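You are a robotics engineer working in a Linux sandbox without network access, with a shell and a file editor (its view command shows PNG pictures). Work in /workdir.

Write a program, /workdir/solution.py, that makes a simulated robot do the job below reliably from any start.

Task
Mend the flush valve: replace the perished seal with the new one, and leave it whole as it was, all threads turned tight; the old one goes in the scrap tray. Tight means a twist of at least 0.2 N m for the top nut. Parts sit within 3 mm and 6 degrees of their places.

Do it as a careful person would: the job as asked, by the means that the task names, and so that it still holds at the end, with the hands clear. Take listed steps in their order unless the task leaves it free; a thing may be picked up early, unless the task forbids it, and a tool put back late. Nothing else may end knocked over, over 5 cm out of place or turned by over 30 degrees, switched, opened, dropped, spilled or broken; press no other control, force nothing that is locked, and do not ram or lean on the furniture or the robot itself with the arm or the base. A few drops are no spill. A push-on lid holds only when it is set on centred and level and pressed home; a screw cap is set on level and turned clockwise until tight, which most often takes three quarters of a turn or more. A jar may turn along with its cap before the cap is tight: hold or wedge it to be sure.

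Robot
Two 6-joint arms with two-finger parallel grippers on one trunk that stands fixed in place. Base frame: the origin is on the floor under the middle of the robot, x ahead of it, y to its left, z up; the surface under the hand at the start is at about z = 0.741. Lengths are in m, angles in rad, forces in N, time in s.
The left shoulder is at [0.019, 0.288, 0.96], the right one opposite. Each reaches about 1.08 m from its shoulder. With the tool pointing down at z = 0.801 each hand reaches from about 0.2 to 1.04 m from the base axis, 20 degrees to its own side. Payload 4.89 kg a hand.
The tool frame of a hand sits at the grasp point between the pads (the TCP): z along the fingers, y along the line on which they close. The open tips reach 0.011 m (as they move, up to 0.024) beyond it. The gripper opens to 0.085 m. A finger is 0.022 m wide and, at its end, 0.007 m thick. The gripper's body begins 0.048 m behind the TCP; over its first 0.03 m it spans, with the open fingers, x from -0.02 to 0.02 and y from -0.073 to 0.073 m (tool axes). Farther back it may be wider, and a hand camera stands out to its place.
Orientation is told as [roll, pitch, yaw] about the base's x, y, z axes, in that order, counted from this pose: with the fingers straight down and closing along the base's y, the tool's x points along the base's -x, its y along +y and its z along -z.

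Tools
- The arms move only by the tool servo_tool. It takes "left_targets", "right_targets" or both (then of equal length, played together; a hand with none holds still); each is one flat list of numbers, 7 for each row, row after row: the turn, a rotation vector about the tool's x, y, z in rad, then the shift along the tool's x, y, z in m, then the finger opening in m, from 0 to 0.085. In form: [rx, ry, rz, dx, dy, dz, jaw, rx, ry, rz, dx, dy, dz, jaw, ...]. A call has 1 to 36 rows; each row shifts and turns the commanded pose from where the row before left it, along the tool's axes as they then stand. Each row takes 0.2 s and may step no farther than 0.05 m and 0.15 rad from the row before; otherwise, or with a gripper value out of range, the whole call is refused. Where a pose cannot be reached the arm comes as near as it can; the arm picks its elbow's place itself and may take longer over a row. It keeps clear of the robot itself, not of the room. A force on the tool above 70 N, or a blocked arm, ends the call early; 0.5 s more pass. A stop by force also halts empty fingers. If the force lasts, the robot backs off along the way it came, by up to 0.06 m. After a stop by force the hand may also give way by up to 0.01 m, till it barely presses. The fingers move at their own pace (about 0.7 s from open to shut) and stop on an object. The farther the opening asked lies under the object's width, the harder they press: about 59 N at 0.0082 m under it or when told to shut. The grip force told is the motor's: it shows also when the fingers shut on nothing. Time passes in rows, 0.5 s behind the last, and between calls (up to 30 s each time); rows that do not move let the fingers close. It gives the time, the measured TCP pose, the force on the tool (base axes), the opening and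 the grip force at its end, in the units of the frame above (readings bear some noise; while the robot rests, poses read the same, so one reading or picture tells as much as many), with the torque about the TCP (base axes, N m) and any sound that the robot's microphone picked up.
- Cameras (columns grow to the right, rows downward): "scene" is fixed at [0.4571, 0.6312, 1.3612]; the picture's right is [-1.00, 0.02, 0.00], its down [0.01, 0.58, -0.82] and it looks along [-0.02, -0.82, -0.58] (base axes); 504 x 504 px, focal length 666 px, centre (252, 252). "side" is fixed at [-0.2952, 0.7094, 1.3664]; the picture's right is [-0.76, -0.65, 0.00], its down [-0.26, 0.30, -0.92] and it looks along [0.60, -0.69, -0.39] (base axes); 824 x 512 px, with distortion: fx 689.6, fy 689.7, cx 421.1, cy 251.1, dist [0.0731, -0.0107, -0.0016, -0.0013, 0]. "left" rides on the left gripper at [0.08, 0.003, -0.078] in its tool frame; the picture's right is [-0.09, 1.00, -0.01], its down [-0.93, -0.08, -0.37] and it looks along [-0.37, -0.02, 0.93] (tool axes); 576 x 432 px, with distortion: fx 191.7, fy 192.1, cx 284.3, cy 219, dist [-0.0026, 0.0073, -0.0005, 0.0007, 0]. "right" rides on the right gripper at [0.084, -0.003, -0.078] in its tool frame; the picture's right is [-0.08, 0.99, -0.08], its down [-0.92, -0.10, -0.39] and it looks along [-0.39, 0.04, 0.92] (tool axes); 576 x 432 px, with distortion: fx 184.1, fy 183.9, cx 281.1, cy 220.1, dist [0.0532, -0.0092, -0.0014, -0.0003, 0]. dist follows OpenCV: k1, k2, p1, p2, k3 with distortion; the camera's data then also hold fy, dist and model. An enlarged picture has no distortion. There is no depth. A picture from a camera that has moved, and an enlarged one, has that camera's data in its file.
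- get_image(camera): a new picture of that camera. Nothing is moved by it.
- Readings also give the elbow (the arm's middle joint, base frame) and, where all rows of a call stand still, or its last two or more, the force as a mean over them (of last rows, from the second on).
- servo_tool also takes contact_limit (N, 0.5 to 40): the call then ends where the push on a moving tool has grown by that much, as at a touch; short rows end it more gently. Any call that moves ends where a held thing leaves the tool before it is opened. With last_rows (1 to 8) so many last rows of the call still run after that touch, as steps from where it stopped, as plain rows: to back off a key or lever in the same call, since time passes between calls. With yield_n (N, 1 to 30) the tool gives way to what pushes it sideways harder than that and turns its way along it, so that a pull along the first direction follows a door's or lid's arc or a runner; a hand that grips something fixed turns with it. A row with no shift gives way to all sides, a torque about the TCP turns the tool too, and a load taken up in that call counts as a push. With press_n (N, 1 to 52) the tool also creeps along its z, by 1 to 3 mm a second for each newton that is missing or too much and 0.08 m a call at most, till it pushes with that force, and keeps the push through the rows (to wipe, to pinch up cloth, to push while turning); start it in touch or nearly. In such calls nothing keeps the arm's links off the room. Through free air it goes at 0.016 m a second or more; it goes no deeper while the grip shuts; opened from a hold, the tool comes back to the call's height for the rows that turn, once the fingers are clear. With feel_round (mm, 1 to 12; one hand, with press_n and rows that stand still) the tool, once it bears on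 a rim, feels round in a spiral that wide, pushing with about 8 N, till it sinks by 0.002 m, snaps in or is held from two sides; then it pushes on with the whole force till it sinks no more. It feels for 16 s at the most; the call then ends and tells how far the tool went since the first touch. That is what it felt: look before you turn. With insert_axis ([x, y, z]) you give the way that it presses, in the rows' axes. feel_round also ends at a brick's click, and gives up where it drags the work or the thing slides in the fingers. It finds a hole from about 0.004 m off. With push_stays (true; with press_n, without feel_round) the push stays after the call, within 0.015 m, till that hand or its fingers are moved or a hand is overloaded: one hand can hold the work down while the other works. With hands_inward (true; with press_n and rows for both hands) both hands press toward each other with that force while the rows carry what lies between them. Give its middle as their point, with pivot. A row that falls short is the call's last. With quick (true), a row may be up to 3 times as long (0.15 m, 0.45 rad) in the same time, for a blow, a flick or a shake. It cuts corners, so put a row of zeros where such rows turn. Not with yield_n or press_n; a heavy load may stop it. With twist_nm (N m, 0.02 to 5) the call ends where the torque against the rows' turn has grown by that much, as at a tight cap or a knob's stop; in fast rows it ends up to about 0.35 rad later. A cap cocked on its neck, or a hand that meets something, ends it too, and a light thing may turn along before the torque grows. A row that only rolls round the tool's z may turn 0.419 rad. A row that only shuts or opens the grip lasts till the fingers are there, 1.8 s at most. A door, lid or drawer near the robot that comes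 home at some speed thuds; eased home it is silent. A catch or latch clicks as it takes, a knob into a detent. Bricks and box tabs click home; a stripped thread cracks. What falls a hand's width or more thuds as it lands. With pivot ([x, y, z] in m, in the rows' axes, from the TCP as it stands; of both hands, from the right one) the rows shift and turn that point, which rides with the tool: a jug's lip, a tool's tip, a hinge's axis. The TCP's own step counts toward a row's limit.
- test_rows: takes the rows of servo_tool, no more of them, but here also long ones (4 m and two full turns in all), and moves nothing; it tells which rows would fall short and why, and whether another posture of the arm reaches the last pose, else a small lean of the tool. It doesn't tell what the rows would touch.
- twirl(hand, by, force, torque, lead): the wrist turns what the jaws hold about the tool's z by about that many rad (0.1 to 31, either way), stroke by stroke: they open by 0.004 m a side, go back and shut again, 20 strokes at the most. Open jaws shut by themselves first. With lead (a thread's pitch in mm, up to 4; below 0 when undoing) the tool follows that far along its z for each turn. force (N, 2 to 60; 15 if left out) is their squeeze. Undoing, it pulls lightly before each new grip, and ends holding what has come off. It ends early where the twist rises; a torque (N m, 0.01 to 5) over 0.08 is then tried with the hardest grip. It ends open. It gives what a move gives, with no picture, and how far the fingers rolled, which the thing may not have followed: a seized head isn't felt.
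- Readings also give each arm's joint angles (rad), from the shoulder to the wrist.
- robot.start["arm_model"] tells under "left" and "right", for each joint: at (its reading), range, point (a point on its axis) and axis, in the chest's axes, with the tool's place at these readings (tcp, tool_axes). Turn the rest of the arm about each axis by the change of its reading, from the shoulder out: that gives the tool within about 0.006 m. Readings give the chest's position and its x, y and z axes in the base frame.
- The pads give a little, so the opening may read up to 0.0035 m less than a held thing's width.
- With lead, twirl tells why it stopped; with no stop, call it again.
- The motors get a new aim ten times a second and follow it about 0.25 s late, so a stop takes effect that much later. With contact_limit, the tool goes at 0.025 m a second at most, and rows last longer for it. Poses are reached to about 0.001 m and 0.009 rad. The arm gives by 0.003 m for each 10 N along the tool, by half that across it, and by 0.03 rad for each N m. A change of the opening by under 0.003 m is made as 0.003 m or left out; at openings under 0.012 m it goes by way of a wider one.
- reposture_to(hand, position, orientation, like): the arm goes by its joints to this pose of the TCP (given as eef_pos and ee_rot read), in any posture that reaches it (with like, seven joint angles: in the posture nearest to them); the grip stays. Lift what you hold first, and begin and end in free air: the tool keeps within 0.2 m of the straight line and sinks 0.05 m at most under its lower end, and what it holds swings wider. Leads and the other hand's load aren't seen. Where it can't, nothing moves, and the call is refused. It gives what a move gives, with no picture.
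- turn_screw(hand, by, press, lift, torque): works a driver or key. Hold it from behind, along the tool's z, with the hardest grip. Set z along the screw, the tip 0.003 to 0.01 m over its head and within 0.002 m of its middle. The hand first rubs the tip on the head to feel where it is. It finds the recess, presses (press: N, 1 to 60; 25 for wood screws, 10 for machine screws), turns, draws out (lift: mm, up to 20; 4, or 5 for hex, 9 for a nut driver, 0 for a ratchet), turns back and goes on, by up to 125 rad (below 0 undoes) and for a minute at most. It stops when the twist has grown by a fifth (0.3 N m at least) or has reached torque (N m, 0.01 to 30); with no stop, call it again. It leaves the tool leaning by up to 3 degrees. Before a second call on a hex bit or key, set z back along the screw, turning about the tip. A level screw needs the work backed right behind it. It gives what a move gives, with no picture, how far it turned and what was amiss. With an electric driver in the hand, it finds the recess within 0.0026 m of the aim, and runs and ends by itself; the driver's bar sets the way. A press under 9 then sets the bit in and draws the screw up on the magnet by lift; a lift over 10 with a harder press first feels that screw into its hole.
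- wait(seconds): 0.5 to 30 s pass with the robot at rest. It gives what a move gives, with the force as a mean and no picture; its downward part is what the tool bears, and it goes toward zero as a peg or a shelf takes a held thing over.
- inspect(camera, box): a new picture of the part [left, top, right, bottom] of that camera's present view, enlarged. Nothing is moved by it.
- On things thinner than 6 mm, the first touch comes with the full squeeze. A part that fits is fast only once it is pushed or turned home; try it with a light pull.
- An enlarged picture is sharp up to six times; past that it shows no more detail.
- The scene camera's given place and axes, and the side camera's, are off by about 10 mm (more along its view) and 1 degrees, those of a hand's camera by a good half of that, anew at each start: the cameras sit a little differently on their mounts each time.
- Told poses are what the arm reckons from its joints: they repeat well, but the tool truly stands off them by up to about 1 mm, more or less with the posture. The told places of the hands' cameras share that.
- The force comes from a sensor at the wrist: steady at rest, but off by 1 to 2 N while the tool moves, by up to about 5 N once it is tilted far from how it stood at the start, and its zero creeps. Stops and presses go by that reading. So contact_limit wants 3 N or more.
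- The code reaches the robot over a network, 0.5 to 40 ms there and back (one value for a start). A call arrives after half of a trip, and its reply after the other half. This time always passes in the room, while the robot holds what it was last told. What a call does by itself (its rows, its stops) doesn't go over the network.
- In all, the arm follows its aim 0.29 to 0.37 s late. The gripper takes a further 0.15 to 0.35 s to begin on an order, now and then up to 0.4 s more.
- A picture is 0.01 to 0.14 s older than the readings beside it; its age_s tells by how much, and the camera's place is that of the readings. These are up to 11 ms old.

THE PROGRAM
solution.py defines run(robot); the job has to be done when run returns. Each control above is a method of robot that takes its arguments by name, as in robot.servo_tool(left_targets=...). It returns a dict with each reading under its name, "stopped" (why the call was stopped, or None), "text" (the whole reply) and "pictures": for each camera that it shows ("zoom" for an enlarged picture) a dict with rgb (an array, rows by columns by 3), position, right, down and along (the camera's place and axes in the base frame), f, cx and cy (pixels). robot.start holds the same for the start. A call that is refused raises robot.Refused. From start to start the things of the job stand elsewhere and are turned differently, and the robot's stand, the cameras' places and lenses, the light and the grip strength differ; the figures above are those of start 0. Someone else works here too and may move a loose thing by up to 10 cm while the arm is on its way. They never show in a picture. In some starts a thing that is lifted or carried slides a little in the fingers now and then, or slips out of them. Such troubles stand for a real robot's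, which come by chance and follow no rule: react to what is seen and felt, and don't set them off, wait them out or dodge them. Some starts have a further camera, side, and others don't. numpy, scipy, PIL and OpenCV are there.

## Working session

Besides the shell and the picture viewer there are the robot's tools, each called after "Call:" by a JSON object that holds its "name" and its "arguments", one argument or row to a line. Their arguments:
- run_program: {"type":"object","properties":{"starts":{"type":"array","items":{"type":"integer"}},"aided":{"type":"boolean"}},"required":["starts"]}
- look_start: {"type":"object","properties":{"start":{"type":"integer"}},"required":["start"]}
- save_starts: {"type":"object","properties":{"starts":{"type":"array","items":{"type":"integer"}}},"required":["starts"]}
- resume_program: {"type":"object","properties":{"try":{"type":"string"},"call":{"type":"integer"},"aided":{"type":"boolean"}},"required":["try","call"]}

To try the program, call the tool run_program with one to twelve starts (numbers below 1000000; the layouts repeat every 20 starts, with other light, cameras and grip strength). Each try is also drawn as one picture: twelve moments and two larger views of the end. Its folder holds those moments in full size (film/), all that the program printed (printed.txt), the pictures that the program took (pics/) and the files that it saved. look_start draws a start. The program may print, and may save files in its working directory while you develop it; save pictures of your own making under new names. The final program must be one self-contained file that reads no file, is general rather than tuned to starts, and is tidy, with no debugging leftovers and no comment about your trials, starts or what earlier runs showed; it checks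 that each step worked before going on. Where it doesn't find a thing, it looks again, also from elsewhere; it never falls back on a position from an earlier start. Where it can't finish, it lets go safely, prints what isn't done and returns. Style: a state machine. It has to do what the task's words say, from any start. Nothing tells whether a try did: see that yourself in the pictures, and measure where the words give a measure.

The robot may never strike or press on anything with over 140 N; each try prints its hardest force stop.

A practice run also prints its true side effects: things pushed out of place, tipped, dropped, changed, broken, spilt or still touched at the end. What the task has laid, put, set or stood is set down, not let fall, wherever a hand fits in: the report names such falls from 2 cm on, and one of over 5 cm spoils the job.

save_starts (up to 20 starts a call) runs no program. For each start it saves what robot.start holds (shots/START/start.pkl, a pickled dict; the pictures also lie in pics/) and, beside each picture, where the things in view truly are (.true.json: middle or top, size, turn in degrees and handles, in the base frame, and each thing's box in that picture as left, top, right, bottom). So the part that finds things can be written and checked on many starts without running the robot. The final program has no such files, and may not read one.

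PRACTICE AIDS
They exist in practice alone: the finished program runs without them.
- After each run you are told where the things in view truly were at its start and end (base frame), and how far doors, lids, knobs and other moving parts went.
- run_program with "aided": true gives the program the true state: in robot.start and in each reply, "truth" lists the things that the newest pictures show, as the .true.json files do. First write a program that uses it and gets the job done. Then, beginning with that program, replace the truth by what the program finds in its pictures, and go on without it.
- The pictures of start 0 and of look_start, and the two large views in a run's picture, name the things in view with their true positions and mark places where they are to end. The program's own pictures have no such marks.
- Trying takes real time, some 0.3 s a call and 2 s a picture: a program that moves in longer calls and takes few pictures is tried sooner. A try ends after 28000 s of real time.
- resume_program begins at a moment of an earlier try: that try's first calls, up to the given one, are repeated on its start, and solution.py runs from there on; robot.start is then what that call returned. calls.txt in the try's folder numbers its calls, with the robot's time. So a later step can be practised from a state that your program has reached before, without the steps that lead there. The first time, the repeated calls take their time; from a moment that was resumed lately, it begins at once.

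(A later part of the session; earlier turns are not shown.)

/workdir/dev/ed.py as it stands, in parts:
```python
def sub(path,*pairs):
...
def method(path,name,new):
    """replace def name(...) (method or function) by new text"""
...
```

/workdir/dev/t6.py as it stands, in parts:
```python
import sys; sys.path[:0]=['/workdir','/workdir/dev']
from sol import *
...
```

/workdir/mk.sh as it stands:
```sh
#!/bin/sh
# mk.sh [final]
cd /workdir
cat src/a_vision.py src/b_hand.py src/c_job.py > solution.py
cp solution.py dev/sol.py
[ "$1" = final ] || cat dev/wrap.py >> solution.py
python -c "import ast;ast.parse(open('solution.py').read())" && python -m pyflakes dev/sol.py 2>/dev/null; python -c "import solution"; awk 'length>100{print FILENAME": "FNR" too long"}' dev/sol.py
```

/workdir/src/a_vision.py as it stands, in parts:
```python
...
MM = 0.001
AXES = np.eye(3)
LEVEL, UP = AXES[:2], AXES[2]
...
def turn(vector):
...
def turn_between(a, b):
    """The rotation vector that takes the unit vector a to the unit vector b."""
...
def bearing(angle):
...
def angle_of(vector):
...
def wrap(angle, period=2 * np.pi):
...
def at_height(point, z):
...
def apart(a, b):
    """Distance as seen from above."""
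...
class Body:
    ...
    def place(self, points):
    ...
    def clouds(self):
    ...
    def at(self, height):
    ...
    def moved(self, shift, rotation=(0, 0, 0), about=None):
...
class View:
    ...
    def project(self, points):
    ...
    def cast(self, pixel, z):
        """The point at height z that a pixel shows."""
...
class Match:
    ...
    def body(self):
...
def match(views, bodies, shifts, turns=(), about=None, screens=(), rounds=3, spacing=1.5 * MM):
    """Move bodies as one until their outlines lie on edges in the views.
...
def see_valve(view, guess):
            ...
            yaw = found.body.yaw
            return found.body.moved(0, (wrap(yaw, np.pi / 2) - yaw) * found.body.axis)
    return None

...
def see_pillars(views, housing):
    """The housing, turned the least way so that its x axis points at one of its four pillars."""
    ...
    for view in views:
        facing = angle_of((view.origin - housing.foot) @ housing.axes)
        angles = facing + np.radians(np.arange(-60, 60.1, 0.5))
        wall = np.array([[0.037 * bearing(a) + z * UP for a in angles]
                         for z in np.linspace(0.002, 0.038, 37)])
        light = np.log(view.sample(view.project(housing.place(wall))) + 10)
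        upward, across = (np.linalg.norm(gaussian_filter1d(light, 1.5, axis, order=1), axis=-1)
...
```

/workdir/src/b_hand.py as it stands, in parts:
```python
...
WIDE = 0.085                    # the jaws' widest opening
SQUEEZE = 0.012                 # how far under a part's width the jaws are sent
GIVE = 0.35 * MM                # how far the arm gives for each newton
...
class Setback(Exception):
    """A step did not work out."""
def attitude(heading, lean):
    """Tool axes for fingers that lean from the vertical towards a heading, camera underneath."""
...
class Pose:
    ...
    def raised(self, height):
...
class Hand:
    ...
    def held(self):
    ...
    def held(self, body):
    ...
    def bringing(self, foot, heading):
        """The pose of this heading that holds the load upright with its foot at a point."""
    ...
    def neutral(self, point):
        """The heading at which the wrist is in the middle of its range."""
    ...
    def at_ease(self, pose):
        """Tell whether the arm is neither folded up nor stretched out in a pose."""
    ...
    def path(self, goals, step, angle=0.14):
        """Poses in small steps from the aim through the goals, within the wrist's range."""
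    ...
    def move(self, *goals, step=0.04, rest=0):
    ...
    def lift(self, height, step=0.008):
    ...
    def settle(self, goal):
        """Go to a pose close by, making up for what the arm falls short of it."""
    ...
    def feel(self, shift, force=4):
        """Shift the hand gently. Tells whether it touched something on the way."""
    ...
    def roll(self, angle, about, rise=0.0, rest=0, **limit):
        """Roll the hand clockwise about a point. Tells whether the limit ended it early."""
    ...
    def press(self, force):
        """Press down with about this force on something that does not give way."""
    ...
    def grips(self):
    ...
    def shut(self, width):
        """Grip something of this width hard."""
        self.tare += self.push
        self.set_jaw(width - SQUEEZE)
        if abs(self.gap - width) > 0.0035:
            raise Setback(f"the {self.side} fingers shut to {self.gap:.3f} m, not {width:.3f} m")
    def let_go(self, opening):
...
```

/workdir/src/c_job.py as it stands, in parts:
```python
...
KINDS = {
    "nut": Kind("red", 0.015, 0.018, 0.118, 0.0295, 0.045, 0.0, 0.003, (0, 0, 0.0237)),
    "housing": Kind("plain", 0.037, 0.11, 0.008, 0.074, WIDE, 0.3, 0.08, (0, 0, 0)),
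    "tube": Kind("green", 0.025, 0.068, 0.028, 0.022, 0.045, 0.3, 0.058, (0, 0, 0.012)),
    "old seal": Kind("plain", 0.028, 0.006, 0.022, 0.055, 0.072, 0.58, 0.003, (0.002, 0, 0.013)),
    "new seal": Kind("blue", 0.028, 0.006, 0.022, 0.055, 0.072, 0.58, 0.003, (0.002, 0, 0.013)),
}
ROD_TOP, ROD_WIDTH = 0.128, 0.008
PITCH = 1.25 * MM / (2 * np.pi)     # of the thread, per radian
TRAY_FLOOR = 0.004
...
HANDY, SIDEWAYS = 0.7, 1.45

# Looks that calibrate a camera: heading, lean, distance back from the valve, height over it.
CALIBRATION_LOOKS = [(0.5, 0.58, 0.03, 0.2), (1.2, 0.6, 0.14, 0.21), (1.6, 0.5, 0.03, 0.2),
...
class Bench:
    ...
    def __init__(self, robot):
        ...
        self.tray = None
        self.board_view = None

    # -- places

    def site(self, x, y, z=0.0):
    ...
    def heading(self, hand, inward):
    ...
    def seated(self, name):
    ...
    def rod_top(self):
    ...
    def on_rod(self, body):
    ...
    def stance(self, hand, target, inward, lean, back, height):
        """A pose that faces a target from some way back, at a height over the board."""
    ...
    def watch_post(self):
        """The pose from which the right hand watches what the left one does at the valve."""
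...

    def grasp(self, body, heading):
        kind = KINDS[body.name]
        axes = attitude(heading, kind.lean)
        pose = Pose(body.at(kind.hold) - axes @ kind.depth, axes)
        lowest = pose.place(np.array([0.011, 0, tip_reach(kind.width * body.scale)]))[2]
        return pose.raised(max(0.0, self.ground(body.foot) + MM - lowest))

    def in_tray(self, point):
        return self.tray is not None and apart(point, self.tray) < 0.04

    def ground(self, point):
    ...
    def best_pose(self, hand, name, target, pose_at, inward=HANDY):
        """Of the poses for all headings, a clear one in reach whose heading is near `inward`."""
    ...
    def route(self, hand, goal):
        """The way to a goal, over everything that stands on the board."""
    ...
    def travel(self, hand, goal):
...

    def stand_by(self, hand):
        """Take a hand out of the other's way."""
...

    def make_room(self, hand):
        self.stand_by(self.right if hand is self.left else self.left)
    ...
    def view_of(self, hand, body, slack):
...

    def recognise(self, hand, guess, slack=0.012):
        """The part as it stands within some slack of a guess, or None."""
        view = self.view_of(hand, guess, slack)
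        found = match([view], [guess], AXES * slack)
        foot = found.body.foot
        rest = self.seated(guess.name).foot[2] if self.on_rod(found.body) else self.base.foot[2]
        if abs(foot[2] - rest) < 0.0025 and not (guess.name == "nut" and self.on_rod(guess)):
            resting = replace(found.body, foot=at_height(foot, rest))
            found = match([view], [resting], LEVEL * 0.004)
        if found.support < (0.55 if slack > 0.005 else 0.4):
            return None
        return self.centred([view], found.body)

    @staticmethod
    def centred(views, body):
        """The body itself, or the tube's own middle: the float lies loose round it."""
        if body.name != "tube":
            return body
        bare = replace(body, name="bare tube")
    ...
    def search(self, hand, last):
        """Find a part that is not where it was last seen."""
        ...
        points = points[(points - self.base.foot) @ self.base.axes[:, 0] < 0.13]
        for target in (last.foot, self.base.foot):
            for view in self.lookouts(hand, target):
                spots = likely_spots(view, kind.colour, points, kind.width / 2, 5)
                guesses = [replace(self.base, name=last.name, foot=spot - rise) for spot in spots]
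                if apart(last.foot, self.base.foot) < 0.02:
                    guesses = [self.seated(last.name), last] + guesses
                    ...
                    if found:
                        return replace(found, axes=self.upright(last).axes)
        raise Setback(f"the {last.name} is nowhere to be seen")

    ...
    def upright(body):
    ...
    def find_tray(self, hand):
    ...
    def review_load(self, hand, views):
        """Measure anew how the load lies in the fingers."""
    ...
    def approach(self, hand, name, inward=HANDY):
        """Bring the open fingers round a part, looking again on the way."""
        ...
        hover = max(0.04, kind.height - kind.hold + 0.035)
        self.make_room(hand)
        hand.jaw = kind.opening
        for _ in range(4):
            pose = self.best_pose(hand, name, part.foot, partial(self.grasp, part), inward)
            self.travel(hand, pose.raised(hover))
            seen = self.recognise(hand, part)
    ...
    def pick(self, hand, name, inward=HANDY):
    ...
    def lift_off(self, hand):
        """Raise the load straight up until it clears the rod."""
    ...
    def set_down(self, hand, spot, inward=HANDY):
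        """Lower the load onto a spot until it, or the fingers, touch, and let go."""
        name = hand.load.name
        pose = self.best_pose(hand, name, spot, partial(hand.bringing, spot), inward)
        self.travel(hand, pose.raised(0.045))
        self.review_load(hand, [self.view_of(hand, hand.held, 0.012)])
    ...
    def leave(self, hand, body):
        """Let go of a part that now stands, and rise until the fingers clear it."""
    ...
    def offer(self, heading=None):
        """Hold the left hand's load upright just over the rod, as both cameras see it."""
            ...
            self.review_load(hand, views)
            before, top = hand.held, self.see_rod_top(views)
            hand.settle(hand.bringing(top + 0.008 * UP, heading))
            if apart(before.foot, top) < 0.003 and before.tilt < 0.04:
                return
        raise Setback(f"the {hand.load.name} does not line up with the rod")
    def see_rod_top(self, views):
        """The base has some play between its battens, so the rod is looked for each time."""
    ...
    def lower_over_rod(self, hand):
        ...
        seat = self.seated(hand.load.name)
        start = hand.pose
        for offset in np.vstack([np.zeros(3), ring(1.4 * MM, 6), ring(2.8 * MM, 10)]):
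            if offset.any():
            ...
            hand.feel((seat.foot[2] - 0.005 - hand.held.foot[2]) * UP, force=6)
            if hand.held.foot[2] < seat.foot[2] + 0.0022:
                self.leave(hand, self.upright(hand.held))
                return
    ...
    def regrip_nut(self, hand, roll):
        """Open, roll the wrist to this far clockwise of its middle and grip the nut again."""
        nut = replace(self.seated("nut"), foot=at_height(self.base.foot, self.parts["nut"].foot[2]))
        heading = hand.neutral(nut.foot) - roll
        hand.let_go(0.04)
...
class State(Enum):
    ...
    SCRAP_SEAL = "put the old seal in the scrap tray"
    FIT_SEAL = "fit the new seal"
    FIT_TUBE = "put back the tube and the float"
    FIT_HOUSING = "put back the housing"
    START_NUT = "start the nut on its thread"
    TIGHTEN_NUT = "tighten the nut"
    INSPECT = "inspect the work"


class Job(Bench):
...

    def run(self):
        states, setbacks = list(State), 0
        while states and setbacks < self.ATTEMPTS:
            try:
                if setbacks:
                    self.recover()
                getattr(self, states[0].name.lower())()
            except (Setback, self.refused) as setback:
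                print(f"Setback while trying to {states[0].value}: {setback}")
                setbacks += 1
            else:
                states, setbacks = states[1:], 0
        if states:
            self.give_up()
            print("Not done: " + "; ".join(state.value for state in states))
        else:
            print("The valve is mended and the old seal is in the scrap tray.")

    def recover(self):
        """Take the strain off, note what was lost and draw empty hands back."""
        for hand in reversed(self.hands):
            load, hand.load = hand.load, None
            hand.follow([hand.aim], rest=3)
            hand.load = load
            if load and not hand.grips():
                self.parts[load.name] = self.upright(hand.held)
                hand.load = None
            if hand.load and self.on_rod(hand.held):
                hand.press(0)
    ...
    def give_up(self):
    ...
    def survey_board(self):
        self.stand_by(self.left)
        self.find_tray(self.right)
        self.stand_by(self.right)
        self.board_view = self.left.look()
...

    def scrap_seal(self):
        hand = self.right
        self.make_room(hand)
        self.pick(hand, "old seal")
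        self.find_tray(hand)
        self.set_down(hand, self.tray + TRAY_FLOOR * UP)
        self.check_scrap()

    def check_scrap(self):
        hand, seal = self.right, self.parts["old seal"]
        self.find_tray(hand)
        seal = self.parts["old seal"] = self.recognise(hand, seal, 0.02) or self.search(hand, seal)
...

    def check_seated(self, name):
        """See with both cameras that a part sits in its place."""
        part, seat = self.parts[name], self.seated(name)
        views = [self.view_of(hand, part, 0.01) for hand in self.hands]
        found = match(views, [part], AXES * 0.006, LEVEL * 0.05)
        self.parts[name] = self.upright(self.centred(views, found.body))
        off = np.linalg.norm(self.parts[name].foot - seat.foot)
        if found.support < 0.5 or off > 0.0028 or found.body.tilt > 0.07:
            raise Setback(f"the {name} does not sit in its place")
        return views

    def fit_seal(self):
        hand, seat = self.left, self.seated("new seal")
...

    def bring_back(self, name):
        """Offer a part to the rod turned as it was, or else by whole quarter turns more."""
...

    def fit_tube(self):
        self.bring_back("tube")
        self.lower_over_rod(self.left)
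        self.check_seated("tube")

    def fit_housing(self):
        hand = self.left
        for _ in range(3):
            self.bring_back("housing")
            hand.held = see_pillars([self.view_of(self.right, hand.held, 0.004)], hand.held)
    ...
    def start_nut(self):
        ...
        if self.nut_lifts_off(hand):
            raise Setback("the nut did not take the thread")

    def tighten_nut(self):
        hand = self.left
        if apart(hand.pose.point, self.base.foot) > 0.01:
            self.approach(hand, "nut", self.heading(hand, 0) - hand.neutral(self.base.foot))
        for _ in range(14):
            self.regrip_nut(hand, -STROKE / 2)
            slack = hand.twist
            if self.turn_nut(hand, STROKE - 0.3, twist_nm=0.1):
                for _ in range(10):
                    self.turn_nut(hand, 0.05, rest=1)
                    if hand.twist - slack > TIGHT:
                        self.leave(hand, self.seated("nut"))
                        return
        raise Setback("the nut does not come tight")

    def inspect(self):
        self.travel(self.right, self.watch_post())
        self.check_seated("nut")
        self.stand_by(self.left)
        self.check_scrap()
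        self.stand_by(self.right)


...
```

View /workdir/pics/a.png

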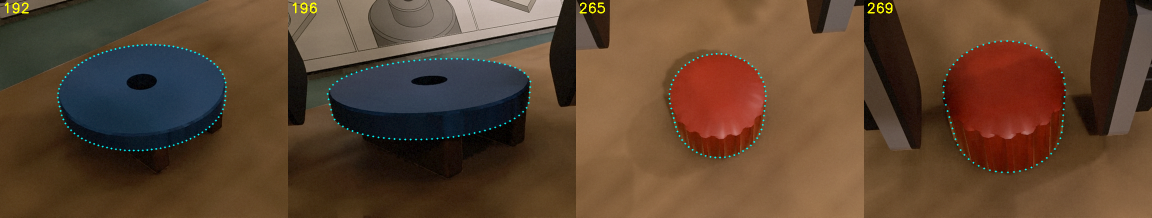

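```bash
cd /workdir && cat > /tmp/e1.py <<'E'
import sys; sys.path.insert(0,'/workdir/dev')
from ed import *
A,B,C='src/a_vision.py','src/b_hand.py','src/c_job.py'
sub(A,'''        facing = angle_of((view.origin - housing.foot) @ housing.axes)
''','''        ahead = bearing(angle_of(housing.foot - view.origin))
        seen = match([view], [housing], [0.003 * np.cross(ahead, UP)], [0.03 * ahead], rounds=2)
        facing = angle_of(-ahead @ housing.axes)
''','view.project(housing.place(wall))','view.project(seen.body.place(wall))')
sub(B,'SQUEEZE = 0.012 ','SQUEEZE = 0.016 ',
'''        """Grip something of this width hard."""''','''        """Grip something of this width hard; rubber gives a few mm."""''',
'if abs(self.gap - width) > 0.0035:','if not (self.grips() and -0.008 < self.gap - width < 0.0035):')
sub(C,'''ROD_TOP, ROD_WIDTH = 0.128, 0.008
''','''FLAT_SEAL = replace(KINDS["new seal"], lean=0.0, depth=(0, 0, 0.017))
ROD_TOP, ROD_WIDTH, NECK_WIDTH = 0.128, 0.008, 0.034
''',
'''# Looks that calibrate''','''# Where a hand waits: ahead of the valve and out to its own side.
STANDBY_SITES = (-0.1, 0.3), (-0.2, 0.35), (-0.28, 0.4)

# Looks that calibrate''',
'''        self.board_view = None
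''','''        self.board_view = None
        self.setbacks = 0           # in the present step
''')
method(C,'grasp','''
    def grasp(self, body, heading):
        """The pose that holds a part. A seal without room under it is taken from above."""
        kind = KINDS[body.name]
        low = body.foot[2] < self.base.foot[2] + 0.007
        if "seal" in body.name and not self.on_rod(body) and (low or self.setbacks):
            kind = FLAT_SEAL
        axes = turn(turn_between(UP, body.axis)) @ attitude(heading, kind.lean)
        return Pose(body.at(kind.hold) - axes @ kind.depth, axes)
''')
method(C,'ground','')
method(C,'stand_by','''
    def stand_by(self, hand, busy=None):
        """Take a hand out of the way of work at the valve, or at another place."""
        busy = self.base.foot if busy is None else busy
        goals = [self.stance(hand, self.site(x, y * hand.sign), HANDY, 0.3, 0.0, 0.27)
                 for x, y in STANDBY_SITES]
        goal = max(goals, key=lambda goal: (hand.at_ease(goal), min(apart(goal.point, busy), 0.2)))
        if np.linalg.norm(hand.aim.point - goal.point) > 0.02:
            hand.move(*self.route(hand, goal))
''')
method(C,'make_room','''
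    def make_room(self, hand, place=None):
        self.stand_by(self.right if hand is self.left else self.left, place)
''')
method(C,'recognise','''
    def recognise(self, hand, guess, slack=0.012):
        """The part as it stands within some slack of a guess, or None."""
        view = self.view_of(hand, guess, slack)
        found = match([view], [guess], AXES * slack)
        foot = found.body.foot
        rest = self.seated(guess.name).foot[2] if self.on_rod(found.body) else self.base.foot[2]
        if foot[2] < rest + 0.0025 and not (guess.name == "nut" and self.on_rod(guess)):
            resting = replace(found.body, foot=view.cast(view.project(foot), rest))
            found = match([view], [resting], LEVEL * 0.004)
        if found.support < 0.7 and not self.on_rod(guess):
            tilted = match([view], [guess], AXES * slack, LEVEL * 30 * slack, rounds=4)
            if tilted.support > max(0.7, found.support + 0.15) and tilted.body.foot[2] > rest:
                found = tilted
        if found.support < (0.55 if slack > 0.005 else 0.4):
            return None
        return self.centred([view], found.body)
''')
sub(C,'''                guesses = [replace(self.base, name=last.name, foot=spot - rise) for spot in spots]
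''','''                guesses = [replace(self.upright(last), foot=spot - rise) for spot in spots]
''','''                        return replace(found, axes=self.upright(last).axes)
''','''                        return found
''','''        for target in (last.foot, self.base.foot):
            for view''','''        for target in (last.foot, self.base.foot):
            self.make_room(hand, target)
            for view''',
'''        self.make_room(hand)
        hand.jaw = kind.opening
        for _ in range(4):
''','''        hand.jaw = kind.opening
        for _ in range(4):
            self.make_room(hand, part.foot)
''',
'''        name = hand.load.name
        pose = self.best_pose(hand, name, spot,''','''        name = hand.load.name
        self.make_room(hand, spot)
        pose = self.best_pose(hand, name, spot,''',
'''            before, top = hand.held, self.see_rod_top(views)
            hand.settle(hand.bringing(top + 0.008 * UP, heading))
            if apart(before.foot, top) < 0.003 and before.tilt < 0.04:
''','''            self.track_base(views)
            before = hand.held
            hand.settle(hand.bringing(self.rod_top + 0.008 * UP, heading))
            if apart(before.foot, self.rod_top) < 0.003 and before.tilt < 0.04:
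''',
'''            if hand.held.foot[2] < seat.foot[2] + 0.0022:
''','''            if hand.held.foot[2] > home and not offset.any():
                self.review_load(hand, self.both_views(hand.held))
            if hand.held.foot[2] < home:
''','''        start = hand.pose
        for offset''','''        start, home = hand.pose, seat.foot[2] + 0.0022
        for offset''',
'''        nut = replace(self.seated("nut"), foot=at_height(self.base.foot, self.parts["nut"].foot[2]))
''','''        nut = self.seated("nut")
        nut = nut.moved(max(0.0, self.parts["nut"].foot[2] - nut.foot[2]) * UP)
''',
'''    def recognise(self, hand, guess, slack=0.012):''','''    def both_views(self, body):
        return [self.view_of(hand, body, 0.01) for hand in self.hands]

    def recognise(self, hand, guess, slack=0.012):''')
method(C,'see_rod_top','''
    def track_base(self, views):
        """The base has some play between its battens, so its rod is looked for each time."""
        load = self.left.held
        stack = [cloud for body in self.parts.values() for cloud in body.clouds()
                 if self.on_rod(body) and body.name != load.name]
        plate = match(views, [self.base], LEVEL * 0.003, screens=load.clouds() + stack).body
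        rod = replace(plate, name="rod end")
        rod = match(views, [rod], LEVEL * 0.0015, screens=load.clouds(), spacing=0.7 * MM).body
        self.base = replace(self.base, foot=rod.foot)
''')
sub(C,'''    FIT_SEAL = "fit the new seal"
''','''    START_SEAL = "start the new seal on the rod"
    SEAT_SEAL = "push the new seal home"
''','''    TIGHTEN_NUT = "tighten the nut"
    INSPECT = "inspect the work"
''','''    ALIGN_HOUSING = "turn the housing as it was"
    TIGHTEN_NUT = "tighten the nut"
    INSPECT = "inspect the work"

    @property
    def successor(self):
        states = [*State, None]
        return states[states.index(self) + 1]

    @property
    def essential(self):
        """Tell whether the later steps build on this one."""
        return self not in (State.SCRAP_SEAL, State.ALIGN_HOUSING)
''')
s=open('/workdir/'+C).read()
a=s.index('    def run(self):'); b=s.index('    def recover(self):')
s=s[:a]+'''    def run(self):
        state, undone = State.FIND_VALVE, list(State)
        while state:
            if self.attempt(state):
                undone.remove(state)
                state = state.successor
            else:
                self.give_up()
                state = None if state.essential else state.successor
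        if undone:
            print("Not done: " + "; ".join(state.value for state in undone))
        else:
            print("The valve is mended and the old seal is in the scrap tray.")

    def attempt(self, state):
        self.setbacks = 0
        while self.setbacks < self.ATTEMPTS:
            try:
                if self.setbacks:
                    self.recover()
                getattr(self, state.name.lower())()
                return True
            except (Setback, self.refused) as setback:
                print(f"Setback while trying to {state.value}: {setback}")
                self.setbacks += 1
        return False

'''+s[b:]
open('/workdir/'+C,'w').write(s)
method(C,'scrap_seal','''
    def scrap_seal(self):
        hand = self.right
        self.make_room(hand)
        if hand.load or not self.seal_in_tray():
            self.pick(hand, "old seal")
            self.find_tray(hand)
            self.set_down(hand, self.tray + TRAY_FLOOR * UP)
            if not self.seal_in_tray():
                raise Setback("the old seal does not lie in the tray")
''')
method(C,'check_scrap','''
    def seal_in_tray(self):
        hand, seal = self.right, self.parts["old seal"]
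        self.find_tray(hand)
        seal = self.parts["old seal"] = self.recognise(hand, seal, 0.02) or self.search(hand, seal)
        return apart(seal.foot, self.tray) < 0.04
''')
method(C,'in_tray','')
method(C,'check_seated','''
    def check_seated(self, name):
        """See with both cameras that a part sits in its place."""
        views = self.both_views(self.parts[name])
        found = match(views, [self.parts[name]], AXES * 0.006, LEVEL * 0.05)
        self.parts[name] = self.upright(self.centred(views, found.body))
        off = np.abs(self.parts[name].foot - self.seated(name).foot)
        if found.support < 0.5 or found.body.tilt > 0.07 or any(off > [0.004, 0.004, 0.0025]):
            raise Setback(f"the {name} does not sit in its place")
''')
method(C,'fit_seal','''
    def start_seal(self):
        """Start the seal on the rod; unless the grip will clear the rod all the way, let go."""
        hand, kind = self.left, KINDS["new seal"]
        self.pick(hand, "new seal")
        if not self.on_rod(hand.held):
            self.offer()
            hand.tare += hand.push
            hand.feel(-0.012 * UP)
        self.slide_seal(hand, self.rod_top[2] - 0.025)
        slid = np.linalg.norm(hand.load.at(kind.hold) - kind.depth)
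        if slid > 0.003 or abs(hand.pose.lean - kind.lean) > 0.1:
            hand.press(0)
            self.leave(hand, self.upright(hand.held))

    def seat_seal(self):
        hand = self.left
        self.pick(hand, "new seal")
        self.slide_seal(hand, self.seated("new seal").foot[2] + 0.002)
        hand.feel(-0.012 * UP, force=10)
        hand.press(0)
        self.leave(hand, self.upright(hand.held))
        self.travel(self.right, self.watch_post())
        self.check_seated("new seal")
''')
method(C,'bring_back','''
    def put_back(self, name):
        """Put a part over the rod turned as it was, or else by whole quarter turns more."""
        hand, handy = self.left, self.heading(self.left, HANDY)
        self.pick(hand, name, HANDY - self.turned(self.parts[name]))
        self.lift_off(hand)
        swing = wrap(hand.pose.heading - self.turned(hand.held) - handy)
        self.offer(handy + (swing if abs(swing) < 1.0 else wrap(swing, np.pi / 2)))
        self.lower_over_rod(hand)
        self.check_seated(name)
''')
method(C,'fit_tube','''
    def fit_tube(self):
        self.put_back("tube")
''')
method(C,'fit_housing','''
    def fit_housing(self):
        self.put_back("housing")
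''')
sub(C,'''            raise Setback("the nut did not take the thread")
''','''            raise Setback("the nut did not take the thread")
        self.leave(hand, self.upright(self.parts["nut"]))

    def align_housing(self):
        """Turn the housing by its neck, which is wider than the loose nut over it."""
        hand, seat = self.left, self.seated("nut")
        pose = self.best_pose(hand, "nut", seat.foot, partial(self.grasp, seat)).raised(-0.009)
        for _ in range(4):
            self.travel(hand, pose.raised(0.05))
            self.travel(self.right, self.watch_post())
            housing = self.seated("housing")
            housing = see_pillars([self.view_of(self.right, housing, 0.004)], housing)
            error = wrap(self.turned(housing), np.pi / 2)
            if abs(error) < 0.035:
                return
            hand.jaw = 0.05
            if hand.feel(-0.05 * UP):
                raise Setback("the fingers met something on their way to the neck")
            hand.shut(NECK_WIDTH * housing.scale)
            hand.roll(error, hand.aim.point)
            hand.let_go(0.05)
            hand.lift(0.05, step=0.02)
        raise Setback("the housing does not turn as it should")
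''',
'''        if apart(hand.pose.point, self.base.foot) > 0.01:
            self.approach(hand, "nut", self.heading(hand, 0) - hand.neutral(self.base.foot))
''','''        self.approach(hand, "nut", self.heading(hand, 0) - hand.neutral(self.base.foot))
''','''        self.stand_by(self.left)
        self.check_scrap()
''','''        self.scrap_seal()
''')
E
python /tmp/e1.py && ./mk.sh && grep -n "bring_back\|check_scrap\|see_rod_top\|in_tray" src/c_job.py
```

```text
672:        if hand.load or not self.seal_in_tray():
676:            if not self.seal_in_tray():
679:    def seal_in_tray(self):
```

```bash
cd /workdir && ./mk.sh && wc -l solution.py && grep -c "def align_housing\|def start_seal\|def track_base" solution.py
```

```text
1650 solution.py
3
```

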